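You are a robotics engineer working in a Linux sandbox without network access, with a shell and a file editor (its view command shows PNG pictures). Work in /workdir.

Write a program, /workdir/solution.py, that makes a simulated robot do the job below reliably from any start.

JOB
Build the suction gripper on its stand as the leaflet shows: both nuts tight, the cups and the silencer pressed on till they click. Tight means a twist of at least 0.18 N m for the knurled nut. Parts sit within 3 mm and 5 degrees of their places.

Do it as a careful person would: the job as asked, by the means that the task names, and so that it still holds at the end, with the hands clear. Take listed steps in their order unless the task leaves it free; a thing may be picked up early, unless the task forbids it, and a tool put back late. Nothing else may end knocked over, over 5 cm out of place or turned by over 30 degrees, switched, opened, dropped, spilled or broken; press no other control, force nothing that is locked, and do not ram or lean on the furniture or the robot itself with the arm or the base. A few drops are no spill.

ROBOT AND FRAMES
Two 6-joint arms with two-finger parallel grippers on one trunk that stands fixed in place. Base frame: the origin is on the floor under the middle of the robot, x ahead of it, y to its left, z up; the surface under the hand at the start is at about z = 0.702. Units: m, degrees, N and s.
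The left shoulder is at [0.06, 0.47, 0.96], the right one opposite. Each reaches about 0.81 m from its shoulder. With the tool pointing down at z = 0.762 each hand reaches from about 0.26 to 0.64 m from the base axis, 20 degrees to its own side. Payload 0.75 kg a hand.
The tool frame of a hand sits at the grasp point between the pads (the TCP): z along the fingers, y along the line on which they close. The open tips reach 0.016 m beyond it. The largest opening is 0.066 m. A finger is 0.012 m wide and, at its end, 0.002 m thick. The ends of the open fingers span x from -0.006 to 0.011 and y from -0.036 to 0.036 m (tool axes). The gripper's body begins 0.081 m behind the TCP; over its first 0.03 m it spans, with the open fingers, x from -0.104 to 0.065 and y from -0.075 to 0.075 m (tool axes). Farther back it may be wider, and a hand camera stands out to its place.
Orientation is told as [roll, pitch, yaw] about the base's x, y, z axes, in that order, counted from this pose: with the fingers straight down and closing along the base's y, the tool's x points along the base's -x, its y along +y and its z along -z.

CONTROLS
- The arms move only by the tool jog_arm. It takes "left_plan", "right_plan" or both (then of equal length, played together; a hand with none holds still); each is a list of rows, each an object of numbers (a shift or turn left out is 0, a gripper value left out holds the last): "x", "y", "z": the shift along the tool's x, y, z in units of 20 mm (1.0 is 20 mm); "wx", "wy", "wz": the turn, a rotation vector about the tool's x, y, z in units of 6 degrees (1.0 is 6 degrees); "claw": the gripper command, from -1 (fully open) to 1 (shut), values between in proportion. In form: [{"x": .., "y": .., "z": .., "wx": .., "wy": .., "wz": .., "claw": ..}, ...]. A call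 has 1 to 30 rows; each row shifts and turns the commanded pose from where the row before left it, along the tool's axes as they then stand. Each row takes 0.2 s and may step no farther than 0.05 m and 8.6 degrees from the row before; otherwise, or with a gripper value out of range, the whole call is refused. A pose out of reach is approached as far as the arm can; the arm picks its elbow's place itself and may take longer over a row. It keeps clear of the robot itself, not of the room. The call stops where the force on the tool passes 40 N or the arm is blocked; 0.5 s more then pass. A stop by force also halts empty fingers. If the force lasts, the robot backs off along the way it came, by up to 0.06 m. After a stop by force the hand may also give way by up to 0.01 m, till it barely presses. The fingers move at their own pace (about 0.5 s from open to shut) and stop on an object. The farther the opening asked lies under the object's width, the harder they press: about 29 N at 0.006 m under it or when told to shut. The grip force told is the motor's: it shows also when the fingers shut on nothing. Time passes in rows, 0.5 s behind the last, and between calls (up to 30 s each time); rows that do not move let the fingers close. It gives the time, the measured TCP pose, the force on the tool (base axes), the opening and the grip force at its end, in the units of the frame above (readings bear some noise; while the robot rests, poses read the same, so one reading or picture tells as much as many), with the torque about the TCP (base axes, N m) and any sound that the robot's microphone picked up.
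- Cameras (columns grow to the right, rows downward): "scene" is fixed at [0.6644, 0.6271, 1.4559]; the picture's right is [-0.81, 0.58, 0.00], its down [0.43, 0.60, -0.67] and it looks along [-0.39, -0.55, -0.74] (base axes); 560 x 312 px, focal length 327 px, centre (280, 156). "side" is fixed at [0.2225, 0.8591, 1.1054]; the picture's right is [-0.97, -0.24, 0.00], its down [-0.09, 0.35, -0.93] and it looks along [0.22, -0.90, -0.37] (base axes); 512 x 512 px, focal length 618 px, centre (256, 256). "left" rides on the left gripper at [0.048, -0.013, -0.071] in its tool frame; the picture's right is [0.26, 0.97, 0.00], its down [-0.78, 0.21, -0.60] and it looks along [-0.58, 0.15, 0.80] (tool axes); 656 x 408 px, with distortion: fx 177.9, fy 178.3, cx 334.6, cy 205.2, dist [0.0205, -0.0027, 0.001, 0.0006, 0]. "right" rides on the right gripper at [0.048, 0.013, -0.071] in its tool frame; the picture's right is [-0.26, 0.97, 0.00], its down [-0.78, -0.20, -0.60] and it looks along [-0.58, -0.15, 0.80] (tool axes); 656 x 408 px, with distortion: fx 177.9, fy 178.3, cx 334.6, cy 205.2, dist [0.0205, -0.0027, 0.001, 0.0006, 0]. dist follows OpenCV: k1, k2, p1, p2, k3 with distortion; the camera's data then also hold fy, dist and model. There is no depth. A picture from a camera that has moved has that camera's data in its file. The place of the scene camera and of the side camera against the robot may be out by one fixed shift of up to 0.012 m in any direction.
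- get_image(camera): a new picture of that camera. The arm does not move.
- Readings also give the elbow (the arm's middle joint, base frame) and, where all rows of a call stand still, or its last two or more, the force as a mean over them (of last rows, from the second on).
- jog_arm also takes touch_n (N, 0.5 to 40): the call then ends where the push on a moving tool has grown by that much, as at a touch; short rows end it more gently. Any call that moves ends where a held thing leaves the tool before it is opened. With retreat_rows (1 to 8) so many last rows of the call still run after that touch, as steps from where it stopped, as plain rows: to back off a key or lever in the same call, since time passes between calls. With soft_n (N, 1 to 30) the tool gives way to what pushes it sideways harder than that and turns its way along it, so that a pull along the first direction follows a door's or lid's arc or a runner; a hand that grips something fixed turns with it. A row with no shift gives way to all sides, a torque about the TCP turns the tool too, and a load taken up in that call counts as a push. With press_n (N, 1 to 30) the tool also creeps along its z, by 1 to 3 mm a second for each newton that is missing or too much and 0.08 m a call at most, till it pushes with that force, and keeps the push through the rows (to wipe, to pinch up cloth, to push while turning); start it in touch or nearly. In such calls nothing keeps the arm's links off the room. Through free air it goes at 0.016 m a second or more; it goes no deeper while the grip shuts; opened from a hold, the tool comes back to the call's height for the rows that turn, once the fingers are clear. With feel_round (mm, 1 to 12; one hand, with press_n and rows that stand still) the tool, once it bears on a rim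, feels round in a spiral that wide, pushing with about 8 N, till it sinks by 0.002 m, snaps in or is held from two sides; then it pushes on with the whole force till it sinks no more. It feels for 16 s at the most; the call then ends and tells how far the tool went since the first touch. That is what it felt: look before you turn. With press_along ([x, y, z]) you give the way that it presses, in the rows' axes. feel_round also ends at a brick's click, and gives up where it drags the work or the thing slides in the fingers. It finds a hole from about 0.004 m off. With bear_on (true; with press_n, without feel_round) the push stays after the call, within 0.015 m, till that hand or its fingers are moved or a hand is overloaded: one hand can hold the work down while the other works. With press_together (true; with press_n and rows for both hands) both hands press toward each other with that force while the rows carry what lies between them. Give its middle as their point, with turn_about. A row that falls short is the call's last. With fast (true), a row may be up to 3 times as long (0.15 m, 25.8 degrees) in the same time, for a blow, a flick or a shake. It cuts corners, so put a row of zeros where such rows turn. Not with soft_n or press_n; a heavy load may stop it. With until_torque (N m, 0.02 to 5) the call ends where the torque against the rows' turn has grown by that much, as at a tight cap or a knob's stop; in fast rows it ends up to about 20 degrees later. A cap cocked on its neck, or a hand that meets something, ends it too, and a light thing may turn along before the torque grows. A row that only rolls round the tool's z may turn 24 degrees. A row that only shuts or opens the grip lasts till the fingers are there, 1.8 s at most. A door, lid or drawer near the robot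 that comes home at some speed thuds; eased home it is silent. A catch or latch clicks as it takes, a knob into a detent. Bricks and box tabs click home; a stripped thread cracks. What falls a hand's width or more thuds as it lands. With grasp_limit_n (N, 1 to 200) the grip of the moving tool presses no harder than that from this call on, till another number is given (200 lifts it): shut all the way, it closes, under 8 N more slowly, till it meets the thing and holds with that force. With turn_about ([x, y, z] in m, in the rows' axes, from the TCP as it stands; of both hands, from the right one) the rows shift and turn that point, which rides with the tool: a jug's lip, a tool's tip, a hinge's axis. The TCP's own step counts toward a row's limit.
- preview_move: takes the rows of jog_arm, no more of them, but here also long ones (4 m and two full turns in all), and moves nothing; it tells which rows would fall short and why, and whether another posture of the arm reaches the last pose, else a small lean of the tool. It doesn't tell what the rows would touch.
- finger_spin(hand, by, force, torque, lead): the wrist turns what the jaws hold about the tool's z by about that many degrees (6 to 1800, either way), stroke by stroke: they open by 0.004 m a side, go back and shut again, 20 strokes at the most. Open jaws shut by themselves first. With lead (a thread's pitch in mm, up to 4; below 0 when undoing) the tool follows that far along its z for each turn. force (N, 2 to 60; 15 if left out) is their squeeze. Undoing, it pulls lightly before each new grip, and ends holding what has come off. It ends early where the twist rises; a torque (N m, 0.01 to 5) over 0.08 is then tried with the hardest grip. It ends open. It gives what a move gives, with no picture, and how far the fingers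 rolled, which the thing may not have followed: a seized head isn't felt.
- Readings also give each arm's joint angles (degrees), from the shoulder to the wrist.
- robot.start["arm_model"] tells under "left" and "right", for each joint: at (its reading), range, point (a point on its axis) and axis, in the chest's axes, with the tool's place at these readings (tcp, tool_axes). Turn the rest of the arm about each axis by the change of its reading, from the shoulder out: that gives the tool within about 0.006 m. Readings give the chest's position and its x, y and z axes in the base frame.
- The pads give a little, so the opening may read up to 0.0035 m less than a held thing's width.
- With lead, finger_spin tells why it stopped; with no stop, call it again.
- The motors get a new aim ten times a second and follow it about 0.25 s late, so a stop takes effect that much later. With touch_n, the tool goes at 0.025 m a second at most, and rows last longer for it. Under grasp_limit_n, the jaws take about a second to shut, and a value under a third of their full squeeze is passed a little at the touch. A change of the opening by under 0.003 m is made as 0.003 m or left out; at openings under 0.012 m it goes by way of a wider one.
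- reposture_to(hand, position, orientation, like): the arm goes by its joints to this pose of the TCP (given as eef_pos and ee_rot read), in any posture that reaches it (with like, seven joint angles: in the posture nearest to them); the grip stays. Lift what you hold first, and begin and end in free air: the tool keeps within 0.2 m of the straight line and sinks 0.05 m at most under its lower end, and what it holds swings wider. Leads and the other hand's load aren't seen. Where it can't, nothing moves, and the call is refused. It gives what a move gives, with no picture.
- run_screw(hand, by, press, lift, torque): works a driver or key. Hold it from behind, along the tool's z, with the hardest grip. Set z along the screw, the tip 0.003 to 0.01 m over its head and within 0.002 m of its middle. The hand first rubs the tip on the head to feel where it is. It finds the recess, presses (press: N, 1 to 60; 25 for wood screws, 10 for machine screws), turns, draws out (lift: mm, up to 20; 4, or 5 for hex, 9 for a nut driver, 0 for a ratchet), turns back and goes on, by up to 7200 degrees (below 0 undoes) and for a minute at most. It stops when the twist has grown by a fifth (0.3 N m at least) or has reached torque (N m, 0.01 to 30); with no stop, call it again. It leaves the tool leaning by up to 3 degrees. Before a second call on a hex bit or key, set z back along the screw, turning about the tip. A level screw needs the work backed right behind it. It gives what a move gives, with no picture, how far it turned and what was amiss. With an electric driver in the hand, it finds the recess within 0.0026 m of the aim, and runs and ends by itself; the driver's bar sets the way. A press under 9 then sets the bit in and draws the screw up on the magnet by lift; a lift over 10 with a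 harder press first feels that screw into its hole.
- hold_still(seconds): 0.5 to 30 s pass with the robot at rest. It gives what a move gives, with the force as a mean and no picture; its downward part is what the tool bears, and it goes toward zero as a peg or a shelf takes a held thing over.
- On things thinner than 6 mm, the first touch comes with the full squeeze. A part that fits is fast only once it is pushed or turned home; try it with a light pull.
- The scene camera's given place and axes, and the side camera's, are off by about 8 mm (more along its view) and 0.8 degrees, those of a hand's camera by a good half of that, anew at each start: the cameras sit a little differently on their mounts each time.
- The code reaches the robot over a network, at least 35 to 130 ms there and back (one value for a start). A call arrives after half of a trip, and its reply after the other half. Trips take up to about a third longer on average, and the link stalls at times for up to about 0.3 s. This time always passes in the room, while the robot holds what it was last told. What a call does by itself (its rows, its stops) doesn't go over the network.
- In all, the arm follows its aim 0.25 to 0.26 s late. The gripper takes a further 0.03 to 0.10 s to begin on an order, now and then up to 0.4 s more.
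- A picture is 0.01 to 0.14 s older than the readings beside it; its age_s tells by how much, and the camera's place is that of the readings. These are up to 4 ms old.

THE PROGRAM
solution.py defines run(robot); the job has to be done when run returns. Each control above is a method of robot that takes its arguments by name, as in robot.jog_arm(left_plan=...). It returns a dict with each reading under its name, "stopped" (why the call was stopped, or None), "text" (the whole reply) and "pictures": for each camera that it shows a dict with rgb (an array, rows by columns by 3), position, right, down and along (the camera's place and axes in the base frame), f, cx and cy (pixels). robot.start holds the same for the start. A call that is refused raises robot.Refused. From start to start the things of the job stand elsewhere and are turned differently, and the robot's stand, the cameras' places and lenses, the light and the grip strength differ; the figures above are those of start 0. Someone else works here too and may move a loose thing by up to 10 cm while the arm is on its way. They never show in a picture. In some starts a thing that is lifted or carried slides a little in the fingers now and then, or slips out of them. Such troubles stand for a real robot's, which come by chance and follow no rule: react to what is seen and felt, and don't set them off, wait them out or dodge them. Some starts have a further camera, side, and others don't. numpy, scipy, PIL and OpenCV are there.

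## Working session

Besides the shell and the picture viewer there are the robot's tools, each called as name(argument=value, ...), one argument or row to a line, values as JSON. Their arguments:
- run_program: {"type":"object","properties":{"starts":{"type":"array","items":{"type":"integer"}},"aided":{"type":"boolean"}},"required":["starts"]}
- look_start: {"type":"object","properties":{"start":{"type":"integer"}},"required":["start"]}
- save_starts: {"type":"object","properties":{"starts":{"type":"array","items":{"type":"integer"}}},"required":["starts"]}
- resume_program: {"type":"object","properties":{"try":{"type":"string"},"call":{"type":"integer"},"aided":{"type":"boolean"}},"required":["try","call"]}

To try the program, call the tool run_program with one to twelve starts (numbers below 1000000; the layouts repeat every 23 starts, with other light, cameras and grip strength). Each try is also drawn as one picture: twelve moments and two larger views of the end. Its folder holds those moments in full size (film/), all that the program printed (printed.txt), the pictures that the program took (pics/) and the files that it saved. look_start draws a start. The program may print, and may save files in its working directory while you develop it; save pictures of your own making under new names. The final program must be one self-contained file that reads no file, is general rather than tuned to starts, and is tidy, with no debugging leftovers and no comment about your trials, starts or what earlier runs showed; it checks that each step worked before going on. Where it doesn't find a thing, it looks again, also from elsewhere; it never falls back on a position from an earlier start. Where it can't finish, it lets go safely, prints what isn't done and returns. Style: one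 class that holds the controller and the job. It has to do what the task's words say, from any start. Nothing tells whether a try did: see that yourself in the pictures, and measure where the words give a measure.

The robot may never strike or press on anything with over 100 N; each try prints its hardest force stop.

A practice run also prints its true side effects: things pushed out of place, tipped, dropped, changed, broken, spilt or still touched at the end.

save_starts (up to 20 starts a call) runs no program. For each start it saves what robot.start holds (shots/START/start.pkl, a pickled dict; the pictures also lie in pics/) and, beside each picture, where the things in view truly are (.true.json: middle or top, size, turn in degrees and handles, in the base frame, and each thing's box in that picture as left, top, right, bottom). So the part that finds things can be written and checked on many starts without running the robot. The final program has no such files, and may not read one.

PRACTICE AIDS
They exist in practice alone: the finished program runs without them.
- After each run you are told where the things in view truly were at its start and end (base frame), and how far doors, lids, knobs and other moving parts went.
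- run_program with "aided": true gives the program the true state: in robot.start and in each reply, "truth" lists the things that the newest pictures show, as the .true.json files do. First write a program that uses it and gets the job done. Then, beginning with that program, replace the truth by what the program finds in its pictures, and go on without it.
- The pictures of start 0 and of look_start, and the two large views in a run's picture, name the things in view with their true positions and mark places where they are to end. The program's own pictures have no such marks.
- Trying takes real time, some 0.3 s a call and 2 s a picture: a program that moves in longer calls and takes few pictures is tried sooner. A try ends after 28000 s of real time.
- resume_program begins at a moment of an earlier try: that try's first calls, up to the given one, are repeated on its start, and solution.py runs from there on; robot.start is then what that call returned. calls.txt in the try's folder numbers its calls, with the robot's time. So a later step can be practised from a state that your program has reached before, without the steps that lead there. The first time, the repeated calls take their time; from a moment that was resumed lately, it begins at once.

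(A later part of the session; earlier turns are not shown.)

```bash
cd /workdir; cat src/d_vision.py src/d_zfind.py src/e_arm.py
```

```text
# ---------------------------------------------------------------- pictures

def make_view(picture, pose):
    """A white-balanced picture with its lens and its camera's pose."""
    rgb = picture['rgb'].astype(np.float32)
    sample = rgb[::4, ::4].reshape(-1, 3)
    grey = sample[np.ptp(sample, axis=1) < 0.25 * sample.max(1)]
    level = grey.sum(1)
    white = np.median(grey[level >= np.percentile(level, 75)], axis=0)
    lens = np.array([[picture['f'], 0, picture['cx']], [0, picture.get('fy', picture['f']), picture['cy']], [0, 0, 1]])
    return Record(rgb=rgb / (white / white.mean() * max(white.mean(), 110)), lens=lens, T=pose,
                  bend=np.array(picture.get('dist', np.zeros(5)), float), blinds=[])


def camera_pose(picture):
    U, _, V = np.linalg.svd(np.array([picture['right'], picture['down'], picture['along']]).T)
    return frame(U @ V, picture['position'])


def project(view, points):
    """Pixels of points; those behind or far beside the camera land outside the picture."""
    c = (points - view.T[:3, 3]) @ view.T[:3, :3]
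    xy = c[..., :2] / np.maximum(c[..., 2:], 1e-4)
    x, y = np.moveaxis(xy * np.minimum(1, 2.6 / np.maximum(norm(xy), 1e-9))[..., None], -1, 0)
    k1, k2, p1, p2 = view.bend[:4]
    r = x * x + y * y
    gain = 1 + r * (k1 + r * k2)
    u = x * gain + 2 * p1 * x * y + p2 * (r + 2 * x * x)
    v = y * gain + 2 * p2 * x * y + p1 * (r + 2 * y * y)
    return np.stack([view.lens[0, 0] * u + view.lens[0, 2], view.lens[1, 1] * v + view.lens[1, 2]], -1)


def sight_lines(view, pixels):
    flat = cv2.undistortPoints(np.array(pixels, float).reshape(-1, 1, 2), view.lens, view.bend).reshape(-1, 2)
    return unit(np.c_[flat, np.ones(len(flat))] @ view.T[:3, :3].T)


def on_level(view, pixels, height):
    """Where the sight lines of pixels meet a level plane."""
    ways = sight_lines(view, pixels)
    return view.T[:3, 3] + ways * ((height - view.T[2, 3]) / np.minimum(ways[:, 2:], -1e-3))


def in_picture(view, pixels, margin=3):
    height, width = view.rgb.shape[:2]
    return ((pixels > margin) & (pixels < (width - 1 - margin, height - 1 - margin))).all(-1)


def sample(image, pixels):
    pixels = pixels.astype(np.float32)
    return cv2.remap(image, pixels[..., 0], pixels[..., 1], cv2.INTER_CUBIC, borderMode=cv2.BORDER_REPLICATE)


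def hidden(view, points, bodies, paints=None):
    """Which points lie behind a body, or in line with a solid of their own paint."""
    eye = view.T[:3, 3]
    ways, reach = unit(points - eye), norm(points - eye)
    result = np.zeros(len(points), bool)
    for s, T in bodies:
        centre = apply(T, s.centre) - eye
        near = np.flatnonzero(~result & (centre @ centre - (ways @ centre) ** 2 < s.radius ** 2))
        if len(near):
            back = np.linalg.inv(T[:3, :3].T)
            local = (eye - T[:3, 3]) @ back, ways[near] @ back
            result[near] = crossings(s, *local, reach[near] - 1.5 * MM)[1].any(1)
            if paints is not None:
                solid, hits = crossings(s, *local, reach[near] + 1)
                result[near] |= (hits & (solid == paints[near, None])).any(1)
    return result


def visible_edges(view, bodies, others):
    """The edge samples of (shape, pose) bodies that a picture should show."""
    eye = view.T[:3, 3]
    rows = []
    for owner, (s, T) in enumerate(bodies):
        e = outline(s, np.linalg.solve(T[:3, :3], eye - T[:3, 3]))
        R = T[:3, :3].T
        rows.append(np.c_[apply(T, e[:, :3]), e[:, 3:6] @ R, e[:, 6:9] @ R, e[:, 9], np.full(len(e), owner)])
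    e = np.vstack(rows)
    e = e[in_picture(view, project(view, e[:, :3])) & (e[:, 9] != PAINT['none'])]
    points, pixels, paints = e[:, :3], project(view, e[:, :3]), e[:, 9].astype(int)
    along = unit(project(view, points + 1e-4 * e[:, 3:6]) - pixels)
    normals = along[:, ::-1] * [1, -1]
    slopes = np.stack([((project(view, points + 1e-5 * axis) - pixels) * normals).sum(1) / 1e-5
                       for axis in np.eye(3)], 1)
    sign = np.sign((slopes * e[:, 6:9]).sum(1))[:, None]
    normals, slopes = normals * sign, slopes * sign
    aside = slopes / np.maximum((slopes ** 2).sum(1), 1.0)[:, None]
    inner = np.isin(paints, (PAINT['hole'], PAINT['crease']))
    blinds = [(s, view.T @ T) for s, T in view.blinds]
    foreign = others + blinds
    drop = (hidden(view, points + np.where(inner, 0, 1.0)[:, None] * aside, bodies, np.where(inner, -1, paints))
            | hidden(view, points + 2.5 * aside, foreign, np.where(paints <= PAINT['red'], paints, -1))
            | hidden(view, points - 2.5 * aside, foreign))
    dull = np.flatnonzero(~drop & np.isin(paints, (PAINT['brass'], PAINT['dark'])))
    drop[dull] = hidden(view, 2 * (points + 1.5 * aside)[dull] - eye, blinds)
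    keep = ~drop & (norm(slopes) > 1)
    return Record(points=points[keep], pixels=pixels[keep], normals=normals[keep], slopes=slopes[keep],
                  paints=paints[keep], owners=e[keep, 10].astype(int))


def edge_steps(view, edges, span):
    """How sharply the picture steps, as each edge should, at half pixels across it."""
    offsets = np.arange(-2 * span - 2, 2 * span + 3) / 2
    across = edges.pixels[:, None] + offsets[:, None] * edges.normals[:, None]
    along = edges.normals[:, None, ::-1] * [0.8, -0.8]
    colours = sum(sample(view.rgb, across + k * along) for k in (-1, 0, 1)) / 3
    values = np.einsum('nkc,nc->nk', colours, CHANNEL[edges.paints])
    steps = (values[:, :-4] + values[:, 1:-3] - values[:, 3:-1] - values[:, 4:]) / 2
    polarity = POLARITY[edges.paints][:, None]
    return np.where(polarity == 0, np.abs(steps), steps * polarity) / CONTRAST[edges.paints][:, None]


def edge_peaks(steps):
    """The offset of every step's peak, and its strength (zero where there is none)."""
    left, middle, right = steps[:, :-2], steps[:, 1:-1], steps[:, 2:]
    peak = (middle >= left) & (middle > right) & (middle > 1)
    fine = 0.5 * (left - right) / np.minimum(left - 2 * middle + right, -1e-6)
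    places = (np.arange(middle.shape[1]) - (middle.shape[1] - 1) / 2 + np.where(peak, fine, 0)) / 2
    return places, np.where(peak, middle, 0)


def coarse_step(view, edges, slopes, cov, rng):
    """Searches the whole prior for the motion that lays most edge samples on steps."""
    every = max(1, len(slopes) // 200)
    edges = Record(**{name: value[::every] for name, value in vars(edges).items()})
    slopes = slopes[::every]
    root = np.linalg.cholesky(cov)
    gain = slopes @ root
    sigma = np.percentile(norm(gain), 80)
    span = int(np.clip(3 * sigma + 2, 4, 45))
    strength = edge_peaks(edge_steps(view, edges, span))[1]
    marks = np.sqrt(np.minimum(strength, 8) / 8).astype(np.float32)
    rows, middle = np.arange(len(marks))[:, None] * marks.shape[1], (marks.shape[1] - 1) / 2
    trials, width = rng.normal(size=(6, 900)) * 1.2, max(sigma / 3, 0.8)
    trials[:, 0] = 0
    while True:
        bell = np.exp(-0.5 * (np.arange(-int(5 * width), int(5 * width) + 1) / (2 * width)) ** 2)
        near = np.minimum(cv2.filter2D(marks, -1, bell[None], borderType=cv2.BORDER_CONSTANT), 1).ravel()
        at = np.clip(np.rint(2 * gain @ trials + middle), 0, 2 * middle).astype(int)
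        score = near[rows + at].mean(0) - 0.002 * (trials ** 2).sum(0)
        best = trials[:, np.argsort(-score)[:25]]
        if width < 0.55:
            return root @ best[:, 0]
        scatter = np.linalg.cholesky(np.linalg.inv(np.eye(6) + gain.T @ gain / (len(gain) * 0.25 * width ** 2)))
        trials = np.c_[best, np.repeat(best, 16, axis=1) + scatter @ rng.normal(size=(6, 400))]
        width *= 0.7


def swelling(edges):
    """Blur and sheen widen or narrow outlines and holes a little; this much, in pixels, is left open."""
    holes = edges.paints == PAINT['hole']
    return 0.6 * np.c_[~holes & (edges.paints != PAINT['crease']), holes]


def fit(view, bodies, others, centre, cov, coarse=True):
    """Moves bodies together, within a prior about a centre, until their edges lie on the picture's.

    Gives the motion, its covariance, the share of edge samples matched, and their number."""
    total, prior, rng = np.zeros(6), np.eye(8), np.random.default_rng(0)
    prior[:6, :6] = np.linalg.inv(cov)
    result = Record(motion=np.eye(4), step=total, cov=cov, share=0.0, count=0, merit=0.0, edges=None)
    for stage in range(4):
        motion = twist(total, centre)
        edges = visible_edges(view, [(s, motion @ T) for s, T in bodies], others)
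        if len(edges.points) < 8:
            return result
        slopes = np.c_[edges.slopes, np.cross(edges.points - centre - total[:3], edges.slopes)]
        if stage == 0 and coarse:
            total = coarse_step(view, edges, slopes, cov, rng)
            continue
        places, strength = edge_peaks(edge_steps(view, edges, 5))
        slopes, step, rows = np.c_[slopes, swelling(edges)], np.zeros(8), np.arange(len(slopes))
        for width in (2.5, 1.7, 1.2, 0.9, 0.8) if stage < 2 else (1.2, 0.9, 0.8):
            misses = places - (slopes @ step)[:, None]
            pick = np.argmax(np.sqrt(strength) * np.exp(-0.5 * (misses / (1.5 * width)) ** 2), axis=1)
            miss, sure = misses[rows, pick], np.minimum(strength[rows, pick], 3) / 3
            weights = sure * np.maximum(1 - (miss / (2 * width)) ** 2, 0) ** 2 / 0.5 ** 2
            info = slopes.T @ (slopes * weights[:, None]) + prior
            step = step + np.linalg.solve(info, slopes.T @ (weights * miss) - prior @ (np.r_[total, 0, 0] + step))
        total = np.r_[total[:3] + step[:3], rotvec(rotation(step[3:6]) @ rotation(total[3:]))]
        if np.abs(slopes[:, :6] @ step[:6]).max() < 0.6:
            break
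    edges.found, edges.miss = (sure > 0) & (np.abs(miss) < 1), miss
    strength = np.minimum(strength, 10)
    merit = np.log((1 + edges.found * strength[rows, pick]) / (1.3 + strength.sum(1) / 5)).sum()
    return Record(motion=twist(total, centre), step=total, cov=np.linalg.inv(info)[:6, :6], swell=step[6:],
                  share=edges.found.mean(), count=int(edges.found.sum()), merit=merit, edges=edges)


def top_view(view, height, cell):
    """A picture laid out on a level plane around its camera: colours, places, and where it shows that plane."""
    steps = np.arange(-0.33, 0.33, cell)
    places = np.stack(np.broadcast_arrays(view.T[0, 3] + 0.08 + steps[:, None], view.T[1, 3] + steps, height), -1)
    pixels, few = project(view, places), places[::3, ::3]
    blind = hidden(view, few.reshape(-1, 3), [(s, view.T @ T) for s, T in view.blinds]).reshape(few.shape[:2])
    blind = cv2.resize(cv2.dilate(blind.astype(np.uint8), np.ones((3, 3))), pixels.shape[:2]) > 0
    return Record(rgb=sample(cv2.GaussianBlur(view.rgb, (0, 0), 0.8), pixels), places=places,
                  shown=in_picture(view, pixels) & ~blind)


def plate_guesses(view, s, foot, count=6):
    """The level poses at which the rims of a plate's top face lie on most edges of a picture."""
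    cell, level = 0.003, s.blocks[0].corners[:, 2].max()
    rims = outline(s, s.centre + 0.5 * UP)
    rims = rims[(np.abs(rims[:, 2] - level) < 1e-4) & (rims[:, 9] != PAINT['none'])]
    rims = rims[::max(1, len(rims) // 70)]
    top = top_view(view, foot + level, cell)
    grey = np.log(np.maximum(top.rgb[..., 1], 0.05))
    gx, gy = cv2.Sobel(grey, -1, 0, 1), cv2.Sobel(grey, -1, 1, 0)
    strength = np.minimum(np.hypot(gx, gy) / 0.3, 1) * top.shown
    pad = int(s.radius / cell) + 12
    maps = []
    for way in np.arange(12) * np.pi / 12:
        along = cv2.dilate((strength * np.cos(np.arctan2(gy, gx) - way) ** 8).astype(np.float32), np.ones((3, 3)))
        along = np.where(top.shown, along - 0.7 * cv2.blur(along, (11, 11)), 0.12)
        maps.append(np.pad(along.astype(np.float32), pad))
    guesses, size = [], len(grey)
    for yaw in np.arange(0, 2 * np.pi, 3 * DEG):
        cells = np.rint(rims[:, :3] @ spin(2, yaw).T / cell).astype(int) + pad
        ways = np.rint((np.arctan2(rims[:, 7], rims[:, 6]) + yaw) * 12 / np.pi).astype(int) % 12
        score = sum(maps[way][i:i + size, j:j + size] for (i, j, _), way in zip(cells, ways))
        for _ in range(2):
            i, j = np.unravel_index(score.argmax(), score.shape)
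            guesses.append((score[i, j], yaw, top.places[i, j] - UP * level))
            score[max(i - 8, 0):i + 8, max(j - 8, 0):j + 8] = 0
    best = []
    for _, yaw, p in sorted(guesses, key=lambda guess: -guess[0]):
        if all(norm(p - other) > 0.02 or abs(wrap(yaw - turn)) > 10 * DEG for turn, other in best):
            best.append((yaw, p))
    return [frame(spin(2, yaw), p) for yaw, p in best[:count]]


def fit_views(views, s, T, cov, others):
    """Fits a shape to views one after the other; gives its pose and how well they then show it."""
    slop, rest = spread(0.8, 0.5), cov
    for coarse in (True, False):
        finds = []
        for view in views:
            centre = apply(T, s.centre)
            finds.append(fit(view, [(s, T)], others, centre, rest + slop, coarse))
            gain = rest @ np.linalg.inv(rest + slop)
            T = twist(gain @ finds[-1].step, centre) @ T
            rest = rest - gain @ (rest + slop - finds[-1].cov) @ gain.T
        rest = np.linalg.inv(np.linalg.inv(cov) + np.linalg.inv(rest + spread(0.7, 3)))
    merit, count = sum(found.merit for found in finds), sum(len(found.edges.points) for found in finds if found.edges)
    return Record(T=T, merit=merit, quality=merit / (count + 30), finds=finds)


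def directions(tilts, count):
    return [spin(2, 2 * np.pi * k / count) @ spin(1, tilt * DEG)
            for tilt in tilts for k in range(count if tilt % 180 else 1)]


def identify(views, kind, point, others):
    """The pose near a point in which views show a small part best, out of all the ways it may lie."""
    s = SHAPES[kind]
    turns = directions((0, 90), 12)[:7] + directions((35,), 5) if kind in RINGS else (
        directions((0, 180, 90), 12) + directions((50, 130), 7))
    finds = [Record(T=frame(R, point - R @ (s.centre + UP * along))) for R in turns
             for along in {'stem': (-0.014, 0.01), 'silencer': (0.007,)}.get(kind, (0,))]
    for keep, some, shift, turn in ((7, views[:1], 4, 13), (2, views[:3], 3, 10), (1, views, 1.5, 5)):
        tried = []
        for found in finds:
            cov, axis = spread(shift, turn), found.T[:3, 2]
            cov[:3, :3] += np.outer(axis, axis) * (shift / 20 * s.radius) ** 2
            tried.append(fit_views(some, s, found.T, cov, others))
            sunk = TABLE - apply(tried[-1].T, s.points)[:, 2].min()
            tried[-1].merit -= 5 * len(some) * max(sunk / MM - shift - 2, 0)
        finds = sorted(tried, key=lambda found: -found.merit)[:keep]
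    return finds[0]


def covered(view, bodies):
    """A mask of the pixels that bodies cover, with a small margin."""
    height, width = view.rgb.shape[:2]
    pixels = np.stack(np.meshgrid(np.arange(1, width, 3), np.arange(1, height, 3)), -1)
    mask = hidden(view, view.T[:3, 3] + sight_lines(view, pixels), bodies).reshape(pixels.shape[:2])
    return cv2.resize(cv2.dilate(mask.astype(np.uint8), np.ones((3, 3))), (width, height)) > 0


def clues(view, kind, bodies):
    """How much each pixel hints at a part not yet known: by its hue, or else by curved edges left unexplained."""
    soft = cv2.GaussianBlur(view.rgb.astype(np.float32), (0, 0), 0.8)
    known = [(s, T) for s, T in bodies if not s.blocks or s is SHAPES['leaflet']]
    bare = (~covered(view, known) & ~view.blind).astype(np.float32)
    if kind in HUES:
        hue, saturation, value = cv2.split(cv2.cvtColor(soft, cv2.COLOR_RGB2HSV))
        match = (np.abs(wrap((hue - HUES[kind]) * DEG)) < 7 * DEG) & (saturation > 0.2) & (value > 0.1)
        return cv2.GaussianBlur(bare * match, (0, 0), 4)
    for pixel in visible_edges(view, bodies, []).pixels:
        cv2.circle(bare, pixel.round().astype(int).tolist(), 3, 0, -1)
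    grey = np.log(np.maximum(soft.max(2), 0.1))
    gx, gy = cv2.Sobel(grey, -1, 1, 0), cv2.Sobel(grey, -1, 0, 1)
    bare *= np.clip(np.hypot(gx, gy) / 0.5 - 0.2, 0, 1) / (gx * gx + gy * gy + 1e-6)
    xx, xy, yy = (cv2.GaussianBlur(bare * term, (0, 0), 6) for term in (gx * gx, gx * gy, gy * gy))
    return xx + yy - np.hypot(xx - yy, 2 * xy)


def showing(views, point, bodies, within):
    """The views that show a point, the nearest first."""
    near = sorted(views, key=lambda view: norm(view.T[:3, 3] - point))
    return [view for view in near if norm(view.T[:3, 3] - point) < within and in_picture(view, project(view, point), 8)
            and not hidden(view, point[None], bodies + [(s, view.T @ T) for s, T in view.blinds])[0]]


def hints(views, kind, places, bodies):
    """How well views agree that a part of a kind, not yet known, is at each of the places."""
    total, weights = 0, 0.2
    for view in views:
        near = np.flatnonzero(norm(places[:, 0] - view.T[:3, 3]) < 0.35)
        if len(near):
            pixels, weight, hint = project(view, places[near]), *np.zeros((2, *places.shape[:2]))
            shown = in_picture(view, pixels) & (sample(view.blind.astype(np.float32), pixels) < 0.5)
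            weight[near] = shown * np.clip(0.35 - norm(places[near] - view.T[:3, 3]), 0, 0.15)
            hint[near] = sample(clues(view, kind, bodies), pixels)
            total, weights = total + weight * hint, weights + weight
    return total / weights


# ---------------------------------------------------------------- the arm

UPPER_ARM, FOREARM, HAND = np.array([0.05955, 0.0, 0.3]), 0.3, 0.1997
FLANGE = spin(1, np.pi / 2)
DOWNWARD = np.diag([-1.0, 1.0, -1.0])
LOWEST, HIGHEST = np.radians([[-150, -60, 20, -120, 12, -171], [150, 68.5, 160, 120, 122, 171]])
DEAD_BAND = np.radians([0.3, 0.7, 0.38, 0, 0, 0])
STIFFNESS = np.array([90.0, 265.0, 227.0, 30.0, 65.0, 10.0])
PLAY = np.diag(np.radians([0.05, 0.08, 0.1, 0.12, 0.12, 0.12]) ** 2)
WIDEST = 0.066


def linkage(shoulder, q):
    """For joint angles: the tool's pose, the joints' axes and a point on each."""
    turret = spin(2, q[..., 0])
    upper = turret @ spin(1, q[..., 1])
    fore = upper @ spin(1, q[..., 2] - np.pi / 2)
    rolled = fore @ spin(0, q[..., 3])
    bent = rolled @ spin(1, q[..., 4])
    elbow = shoulder + upper @ UPPER_ARM
    wrist = elbow + fore[..., 0] * FOREARM
    T = frame(bent @ spin(0, q[..., 5]) @ FLANGE, wrist + bent[..., 0] * HAND)
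    axes = [turret[..., 2], turret[..., 1], upper[..., 1], fore[..., 0], rolled[..., 1], bent[..., 0]]
    return Record(T=T, axes=axes, points=[shoulder, shoulder, elbow, wrist, wrist, wrist])


def jacobian(shoulder, q, centre):
    """The shift of a point on the tool, and the tool's turn, for each joint."""
    links = linkage(shoulder, q)
    return np.r_[np.cross(links.axes, centre - np.array(links.points)).T, np.array(links.axes).T]


def joint_angles(shoulder, T):
    """The joint angles for tool poses; the elbow is straight where they are too far away."""
    wrist = T[..., :3, 3] - T[..., :3, 2] * HAND - shoulder
    turn, out, up = np.arctan2(wrist[..., 1], wrist[..., 0]), norm(wrist[..., :2]), wrist[..., 2]
    length, span = norm(UPPER_ARM), norm(wrist)
    lean = np.arctan2(out, up) - np.arccos(np.clip((length ** 2 + span ** 2 - FOREARM ** 2) / (2 * length * span), -1, 1))
    lift = lean - np.arctan2(UPPER_ARM[0], UPPER_ARM[2])
    slope = np.arctan2(length * np.cos(lean) - up, out - length * np.sin(lean))
    M = np.swapaxes(spin(2, turn) @ spin(1, slope), -1, -2) @ T[..., :3, :3] @ FLANGE.T
    return np.stack([turn, lift, slope - lift + np.pi / 2, np.arctan2(M[..., 1, 0], -M[..., 2, 0]),
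                     np.arccos(np.clip(M[..., 0, 0], -1, 1)), np.arctan2(M[..., 0, 1], M[..., 0, 2])], -1)


def leeway(q):
    """How far the joints are from the nearest end of their working range."""
    return np.minimum(q - LOWEST, HIGHEST - q).min(-1)


def pointing(p, heading=0.0, tilt=0.0, roll=0.0):
    """A tool pose: fingers down, tilted toward a heading, and rolled about themselves."""
    return frame(spin(2, heading) @ spin(1, -np.asarray(tilt)) @ DOWNWARD @ spin(2, roll), p)


def lever(R, offset):
    """Carries a small motion from axes R to the outer axes and to a point at an offset."""
    return np.block([[R, np.cross(R.T, offset).T], [np.zeros((3, 3)), R]])


def row_between(A, B):
    step = inverse(A) @ B
    return dict(zip(('x', 'y', 'z', 'wx', 'wy', 'wz'),
                    np.r_[step[:3, 3] / 0.02, rotvec(step[:3, :3]) / (6 * DEG)].tolist()))
```

```bash
cd /workdir; cat src/e_zroom.py src/f_control.py
```

```text
# ---------------------------------------------------------------- room for the hand

def distance(s, points):
    """How far points, in a shape's axes, lie outside it."""
    gaps = [(b.planes[:, :3] @ points.T - b.planes[:, 3:]).max(0) for b in s.blocks]
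    if len(s.cones):
        z0, z1, r0, r1, x, y, _ = s.cones.T[:, :, None]
        px, py, pz = points.T
        out = np.hypot(px - x, py - y) - r0 - (r1 - r0) * np.clip((pz - z0) / (z1 - z0), 0, 1)
        over = np.maximum(z0 - pz, pz - z1)
        gaps.append((np.hypot(np.maximum(out, 0), np.maximum(over, 0)) + np.minimum(np.maximum(out, over), 0)).min(0))
    return np.min(gaps, axis=0)


def clearance(poses, points, bodies, enough=0.02, floor=TABLE):
    """For each pose, the least gap between its points (x, y, z, margin) and the table or a body."""
    x, y, z = (poses[:, :3].transpose(1, 0, 2) @ np.c_[points[:, :3], np.ones(len(points))].T).astype(np.float32)
    gaps, reach = np.minimum((z - points[:, 3]).min(1) - floor, enough), enough + points[:, 3].max()
    x, y, z, index = x.ravel(), y.ravel(), z.ravel(), np.arange(x.size)
    boxes = [(rim.min(0) - reach, rim.max(0) + reach, s, T) for s, T in bodies for rim in [apply(T, s.points)]]
    for k, (low, high, s, T) in enumerate(sorted(boxes, key=lambda box: -box[1][2])):
        if k in (2, 3, 8):
            keep = z < high[2]
            x, y, z, index = x[keep], y[keep], z[keep], index[keep]
        low, high = low.astype(np.float32), high.astype(np.float32)
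        near = np.flatnonzero((x > low[0]) & (x < high[0]) & (y > low[1]) & (y < high[1]) & (z < high[2]))
        if len(near):
            pose, point = np.divmod(index[near], len(points))
            places = np.c_[x[near], y[near], z[near]]
            np.minimum.at(gaps, pose, distance(s, (places - T[:3, 3]) @ T[:3, :3]) - points[point, 3])
    return gaps


def skin(x, y, z, counts, margin):
    """Points on the faces of a block whose x and y ranges change from its first z to its second."""
    u, v, w = (a.ravel() for a in np.meshgrid(*[np.linspace(0, 1, n) for n in counts]))
    def between(ends, k):
        low, high = np.outer(1 - w, ends[0]).T + np.outer(w, ends[1]).T
        return low + (high - low) * k
    points = np.c_[between(x, u), between(y, v), z[0] + (z[1] - z[0]) * w, margin[0] + (margin[1] - margin[0]) * w]
    return points[(u % 1 == 0) | (v % 1 == 0) | (w == 0)] * MM


FINGER_SKIN = np.vstack([skin([(-3, 9), (-8, 12)], [(0, 2), (2, 10)], (16, -2), (3, 2, 5), (0, 0.5)),
                         skin([(-10, 13), (-25, 22)], [(2, 12), (7, 31)], (-7, -50), (4, 2, 6), (1, 3)),
                         skin([(-27, 33)] * 2, [(3, 34)] * 2, (-52, -78), (4, 3, 2), (4, 5))])
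BODY_SKIN = np.vstack([skin([(-104, 65)] * 2, [(-75, 75)] * 2, (-81, -111), (11, 9, 2), (3, 3)),
                       skin([(40, 72)] * 2, [(-34, 34)] * 2, (-66, -100), (2, 5, 2), (3, 3)),
                       skin([(-60, 60), (-40, 40)], [(-50, 50), (-40, 40)], (-140, -210), (3, 3, 3), (12, 12))])


def hand_points(opening):
    finger_points = FINGER_SKIN + (0, opening / 2, 0, 0)
    return np.vstack([finger_points, finger_points * (1, -1, 1, 1), BODY_SKIN])


def part_points(s, T):
    points = apply(T, s.points[::max(1, len(s.points) // 90)])
    return np.c_[points, np.zeros(len(points))]


def resting(s, R, place):
    """The pose of a shape that is turned by R and lies on the table with its middle over a place."""
    offset = np.r_[(R @ s.centre)[:2], (s.points @ R[2]).min()]
    return frame(R, np.r_[place[:2], TABLE] - offset)


def room_over(s):
    """The room that a plate passes through as it is lifted."""
    low, high = s.blocks[0].corners.min(0) / MM, s.blocks[0].corners.max(0) / MM
    return shape(box((low[0], high[0]), (low[1], high[1]), (high[2] - 2, high[2] + 60), 'none', step=99))


ROOM_OVER_STAND = shape(box((-125, 165), (-62, 62), (0, 90), 'none', step=99))
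STACK = shape(box((-111, 151), (-34, 34), (25, 110), 'none', step=99), box((5, 35), (-42, 42), (25, 110), 'none', step=99))


# ---------------------------------------------------------------- ways to hold the parts

def grasps_across(place, width, tilts, depth=11, cost=0.0, heading=0.0):
    """Tool poses, in a part's axes, that pinch it at a place so far along the fingers."""
    pinch = np.array([3.7, 0, depth]) * MM
    return [Record(T=pointing(np.array(place) * MM, heading * DEG, tilt * DEG) @ frame(None, -pinch), pinch=pinch,
                   width=width * MM, cost=cost + max(0, 15 - tilt) / 40 * (tilt > -60), endwise=False) for tilt in tilts]


def grasps_endwise(length):
    """Tool poses that pinch a round part by its ends, to get it out of a tight place."""
    pinch = np.array([3.7, 0, 11]) * MM
    return [Record(T=frame(spin(0, side * np.pi / 2), UP * length * MM / 2) @ frame(None, -pinch), pinch=pinch,
                   width=length * MM, cost=4.0, endwise=True) for side in (1, -1)]


def make_grasps():
    steep, around = range(-30, 51, 10), [*range(-40, 60, 10), *range(60, 320, 15)]
    level = [*range(-40, 60, 10), -90, -75, -60, 60, 75, 90]
    return {
        'manifold': [g for heading in (0, 180) for g in grasps_across((20, 0, 13), 56, steep, 9, 0, heading)],
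        'keeper': grasps_across((0, 0, 4), 56, steep, 8),
        'stem': grasps_across((0, 0, 26), 18, around) + grasps_across((0, 0, 48), 12, level, 9, 0.5),
        'spacer': grasps_across((0, 0, 9), 18, level, 12) + grasps_endwise(14),
        'nut': grasps_across((0, 0, 8), 26, level, 12) + grasps_endwise(14),
        'silencer': grasps_across((0, 0, 30), 16, around) + grasps_endwise(47),
        **{kind: grasps_across((0, 0, 17), 2 * lip, around) + grasps_endwise(32) for kind, (_, lip, _) in CUPS.items()}}


def symmetries(kind):
    """The motions that leave a part as it was."""
    count = {'manifold': 1, 'keeper': 2}.get(kind, 24)
    turns = frame(spin(2, np.arange(count) * 2 * np.pi / count))
    flip = twist(np.array([0, 0, 0, np.pi, 0, 0]), SHAPES[kind].centre)
    return np.concatenate([turns, turns @ flip]) if kind in (*RINGS, 'keeper') else turns


GRASPS = make_grasps()
TURNING_GRASPS = [Record(**{**vars(grasp), 'cost': abs(tilt) / 10}) for tilt in range(-20, 41, 10)
                  for grasp in grasps_across((0, 0, 9), 26, [tilt], 12)]
SYMMETRIES = {kind: symmetries(kind) for kind in GRASPS}


class GripperBuilder:
    """Tracks both arms and all parts from the hand cameras, and builds the gripper."""

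    def __init__(self, robot):
        self.robot, self.cov, self.rng, self.floor = robot, np.zeros((0, 0)), np.random.default_rng(0), TABLE + 0.08
        self.arms = [self.make_arm(name, side) for name, side in (('left', 1), ('right', -1))]
        self.seats = [Record(kind=kind, offset=frame(None, np.array(place) * MM), entry=entry * MM, thing=None)
                      for kind, place, entry in STEPS]
        self.things = [Record(kind=kind, shape=SHAPES[kind], T=np.eye(4), holder=None, seat=None, lost=True,
                              sure=False, failures=0, slots=self.allot(spread(5, 5)))
                       for kind in (*FIXTURES, *(seat.kind for seat in self.seats))]
        self.stand, self.leaflet, self.manifold = (self.of(kind)[0] for kind in ('stand', 'leaflet', 'manifold'))
        self.current = self.trouble = None
        self.read(robot.start)
        for arm in self.arms:
            arm.command = arm.q.copy()
            arm.nominal = arm.mount = inverse(arm.reading) @ camera_pose(robot.start['pictures'][arm.name])

    # ------------------------------------------------------------ what is known, and how well

    def allot(self, cov):
        """Gives six new places in the joint covariance of arms, cameras and things."""
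        slots = len(self.cov) + np.arange(6)
        self.cov = np.pad(self.cov, (0, 6))
        self.cov[np.ix_(slots, slots)] = cov
        return slots

    def make_arm(self, name, side):
        start = self.robot.start
        return Record(name=name, side=side, held=None, q=None, claw=-1.0, ajar=WIDEST, parked=False,
                      offset=np.zeros(6), play=np.zeros(6), sag=np.zeros(6),
                      shoulder=np.add(start['chest position'], start['arm_model'][name]['point'][1]),
                      offset_slots=self.allot(np.diag(np.radians([1.2, 0.6, 0.6, 2.5, 2.0, 3.5]) ** 2)),
                      play_slots=self.allot(PLAY), mount_slots=self.allot(spread(4, 0.4)))

    def read(self, reply):
        self.reply = reply
        for arm in self.arms:
            roll, pitch, yaw = np.radians(reply[arm.name + '_ee_rot'])
            R = spin(2, yaw) @ spin(1, pitch) @ spin(0, roll) @ DOWNWARD
            arm.width = reply[arm.name + '_grip_width']
            self.note(arm, frame(R, reply[arm.name + '_eef_pos']))

    def note(self, arm, reading):
        """Takes in a reading of a tool's pose; the farther the arm went, the less its play is known."""
        q = joint_angles(arm.shoulder, reading)
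        keep = 1.0 if arm.q is None else np.exp(-norm(q - arm.q) / (40 * DEG))
        arm.q, arm.reading, arm.play = q, reading, arm.play * keep
        self.cov[arm.play_slots] *= keep
        self.cov[:, arm.play_slots] *= keep
        self.cov[np.ix_(arm.play_slots, arm.play_slots)] += PLAY * (1 - keep ** 2)

    def tool(self, arm):
        """Where the tool truly is."""
        return linkage(arm.shoulder, arm.q + arm.offset + arm.play).T

    def joints(self, arm, T):
        """The joint readings at which the tool is truly at a pose."""
        return joint_angles(arm.shoulder, T) - arm.offset - arm.play

    def of(self, *kinds):
        """The things of some kinds that are not yet built in."""
        return [thing for thing in self.things if thing.kind in kinds and thing.seat is None]

    def seat_pose(self, seat):
        if seat.kind != 'manifold' and self.manifold.seat:
            return self.manifold.T @ seat.offset
        return self.stand.T @ self.seats[0].offset @ (np.eye(4) if seat.kind == 'manifold' else seat.offset)

    def where(self, thing):
        if thing.seat and thing is not self.manifold:
            return self.seat_pose(thing.seat)
        return thing.T if thing.holder is None else self.tool(thing.holder) @ thing.T

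    def drawn(self, thing):
        """A thing's pose, with the squash that a cup gets between the fingers."""
        if thing.holder is None or thing.kind not in CUPS:
            return self.where(thing)
        return self.tool(thing.holder) @ np.diag([1, SQUASH, 1, 1]) @ thing.T

    def middle(self, thing):
        return apply(self.where(thing), thing.shape.centre)

    def bodies(self, *but):
        return [(t.shape, self.where(t)) for t in self.things if not t.lost and all(t is not b for b in but)]

    def obstacles(self, *but):
        return self.bodies(*but) + [(SHAPES['robot'], np.eye(4))]

    def doubt(self, thing, cov):
        self.cov[np.ix_(thing.slots, thing.slots)] += cov

    def reset(self, thing, T, cov, parent=None):
        """Starts a thing's estimate afresh, tied to that of a parent if it sits on one."""
        thing.T, thing.lost = T, False
        self.cov[thing.slots] = self.cov[:, thing.slots] = 0
        if parent is not None:
            carry = lever(np.eye(3), self.middle(thing) - self.middle(parent))
            self.cov[thing.slots] = carry @ self.cov[parent.slots]
            self.cov[:, thing.slots] = self.cov[:, parent.slots] @ carry.T
        self.doubt(thing, cov)

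    def sensitivity(self, arm, thing, centre):
        """How each error moves a thing (or with None, the fingers) against an arm's camera."""
        H, tool = np.zeros((6, len(self.cov))), self.tool(arm)
        H[:, arm.mount_slots] = -lever(tool[:3, :3], centre - apply(tool, arm.mount[:3, 3]))
        if thing is not None:
            H[:, thing.slots] = lever(np.eye(3) if thing.holder is None else self.tool(thing.holder)[:3, :3], np.zeros(3))
            for carrier, sign in ((arm, -1), (thing.holder, 1)):
                if carrier is not None:
                    J = sign * jacobian(carrier.shoulder, carrier.q + carrier.offset, centre)
                    H[:, carrier.offset_slots] += J
                    H[:, carrier.play_slots] += J
        return H

    def absorb(self, H, prior, found):
        """Spreads what a fit has found over everything that is estimated."""
        gain = self.cov @ H.T @ np.linalg.inv(prior)
        self.cov -= gain @ (prior - found.cov) @ gain.T
        self.cov = (self.cov + self.cov.T) / 2
        change = gain @ found.step
        for arm in self.arms:
            arm.offset += change[arm.offset_slots]
            arm.play += change[arm.play_slots]
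            arm.mount = twist(change[arm.mount_slots], arm.mount[:3, 3]) @ arm.mount
        for thing in self.things:
            thing.T = twist(change[thing.slots], apply(thing.T, thing.shape.centre)) @ thing.T

    # ------------------------------------------------------------ looking

    def snap(self, arm, picture=None):
        picture = picture or self.robot.get_image(camera=arm.name)['pictures'][arm.name]
        self.note(arm, camera_pose(picture) @ inverse(arm.nominal))
        view = make_view(picture, None)
        view.arm, view.reading, view.width = arm, arm.reading, arm.width
        return self.aim(view)

    def aim(self, view):
        """Gives a view the best estimate of its camera's pose, for the reading noted last."""
        arm = view.arm
        view.T = self.tool(arm) @ arm.mount
        view.blinds = [(s, inverse(arm.mount) @ T) for s, T in fingers(view.width)]
        return view

    def track(self, view, thing):
        """Fits a thing (the manifold with all that is on it) in a view; if it is there, that improves all estimates."""
        group = [t for t in self.things if t is thing or (thing is self.manifold and t.seat)]
        centre = self.middle(thing)
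        H = self.sensitivity(view.arm, thing, centre)
        prior = H @ self.cov @ H.T + spread(0.15, 0.1)
        found = fit(view, [(t.shape, self.drawn(t)) for t in group], self.bodies(*group), centre, prior)
        good = (found.count >= 20 and found.share >= 0.62 and found.merit > 0.25 * found.count
                and found.step @ np.linalg.solve(prior, found.step) < 40)
        if found.edges or thing.holder: print('      %s%s %.2f/%d q%.2f' % (thing.kind, '' if good else ' BAD', found.share, found.count, found.merit / max(found.count, 1)), np.round(found.step * SC, 1))  #DEV
        if good:
            self.absorb(H, prior, found)
            self.aim(view)
        return good

    def calibrate(self, view):
        """Finds how a camera sits on its mount from the fingers in its picture."""
        arm, tool = view.arm, self.tool(view.arm)
        H = self.sensitivity(arm, None, view.T[:3, 3])
        prior = H @ self.cov @ H.T + spread(0.1, 0.05)
        view.blinds = []
        found = fit(view, [(s, tool @ T) for s, T in fingers(arm.width)], [], view.T[:3, 3], prior)
        if found.share > 0.75:
            self.absorb(H, prior, found)
        self.aim(view)
        return found.share > 0.75

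    # ------------------------------------------------------------ moving

    def jog(self, arm, commands, **options):
        """Sends joint commands as rows, up to thirty a call; tells whether all of them ran."""
        for first in range(0, len(commands), 30):
            path = linkage(arm.shoulder, np.array([arm.command, *commands[first:first + 30]])).T
            rows = [dict(row_between(A, B), claw=arm.claw) for A, B in zip(path, path[1:])]
            self.read(self.robot.jog_arm(**{arm.name + '_plan': rows}, **options))
            halted = self.reply['stopped'] or 'out of reach' in self.reply['text']
            arm.command = arm.q.copy() if halted else np.array(commands[first:first + 30][-1])
            if arm.held and (arm.width < 5 * MM or 'left the tool' in (self.reply['stopped'] or '')):
                self.drop(arm).lost = True
                raise RuntimeError('a part slipped out of the fingers')
            if halted:
                return False
        return True

    def drop(self, arm):
        """Notes that a hand no longer holds its part, and gives that part."""
        thing, T = arm.held, self.where(arm.held)
        arm.held, thing.holder, thing.sure = None, None, False
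        self.reset(thing, T, spread(2.5, 3))
        return thing

    def slack(self, arm):
        """How far each joint's command leads it within its friction."""
        return np.clip(arm.command - arm.q - arm.sag, -DEAD_BAND, DEAD_BAND)

    def commands(self, arm, waypoints, pace, turn=8 * DEG):
        """The rows of joint commands that take the readings through waypoints, and the slack they end with."""
        here, last, slack, rows = arm.q, arm.command, self.slack(arm), []
        for q in waypoints:
            slack += (np.sign(q - here) * DEAD_BAND - slack) * np.clip(np.abs(q - here) / (0.08 * DEG) - 0.3, 0, 1)
            poses = linkage(arm.shoulder, np.linspace(last, q + arm.sag + slack, 9)).T
            steps = np.array([difference(B, A) for A, B in zip(poses, poses[1:])])
            count = int(8 * max(norm(steps[:, :3]).max() / pace, norm(steps[:, 3:]).max() / turn)) + 1
            rows += list(np.linspace(last, q + arm.sag + slack, count + 1)[1:])
            here, last = q, rows[-1]
        return rows, slack

    def follow(self, arm, waypoints, pace=0.04, free=True):
        """Takes the joint readings through waypoints; in free air, learns how far the joints sag."""
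        rows, slack = self.commands(arm, waypoints, pace)
        done = self.jog(arm, rows)
        if free:
            if not done:
                raise RuntimeError('the arm was stopped on its way')
            trust = np.where(DEAD_BAND > 0, np.abs(slack) > 0.9 * DEAD_BAND, 0.4)
            arm.sag = np.clip(arm.sag + trust * (arm.command - arm.q - slack - arm.sag), -2.5 * DEG, 2.5 * DEG)
        return done

    def line(self, arm, goal, pace=0.02, free=True):
        """Moves the tool straight to a pose."""
        start = self.tool(arm)
        step = difference(goal, start)
        count = int(max(norm(step[:3]) / min(pace, 0.02), norm(step[3:]) / (7 * DEG))) + 1
        poses = np.array([twist(step * k / count, start[:3, 3]) @ start for k in range(1, count + 1)])
        return self.follow(arm, self.joints(arm, poses), pace * 2, free)

    def correction(self, arm, goal, point):
        """The joint readings that best bring a point of the tool to a near pose, without turning stiff joints back."""
        motion = goal @ inverse(self.tool(arm))
        weights = 1 / np.array([0.3 * MM, 0.3 * MM, 0.8 * MM, 0.7 * DEG, 0.7 * DEG, 0.5 * DEG])
        miss = weights * np.r_[apply(motion, point) - point, rotvec(motion[:3, :3])]
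        J = weights[:, None] * jacobian(arm.shoulder, arm.q + arm.offset, point)
        leaning, options = self.slack(arm)[:3] / DEAD_BAND[:3], []
        for used in product((0, 1), repeat=3):
            step = np.linalg.lstsq(J * (*used, 1, 1, 1), miss, rcond=1e-6)[0]
            options.append((norm(J @ step - miss) ** 2 + (3.5 - 3 * np.sign(step[:3]) * leaning) @ used, step))
        return arm.q + min(options, key=lambda option: option[0])[1]

    def push(self, arm, q, point, forces):
        """Goes to joint readings, and there pushes with a point of the tool with one force after the other."""
        rows = self.commands(arm, [q], 0.008)[0]
        J = jacobian(arm.shoulder, q + arm.offset, point)[:3]
        return self.jog(arm, rows + list(rows[-1] + np.array(forces) @ J / STIFFNESS))

    def grip(self, arm, opening, **options):
        arm.claw = float(np.clip(1 - 2 * opening / WIDEST, -1, 1))
        self.jog(arm, [arm.command], **options)
```

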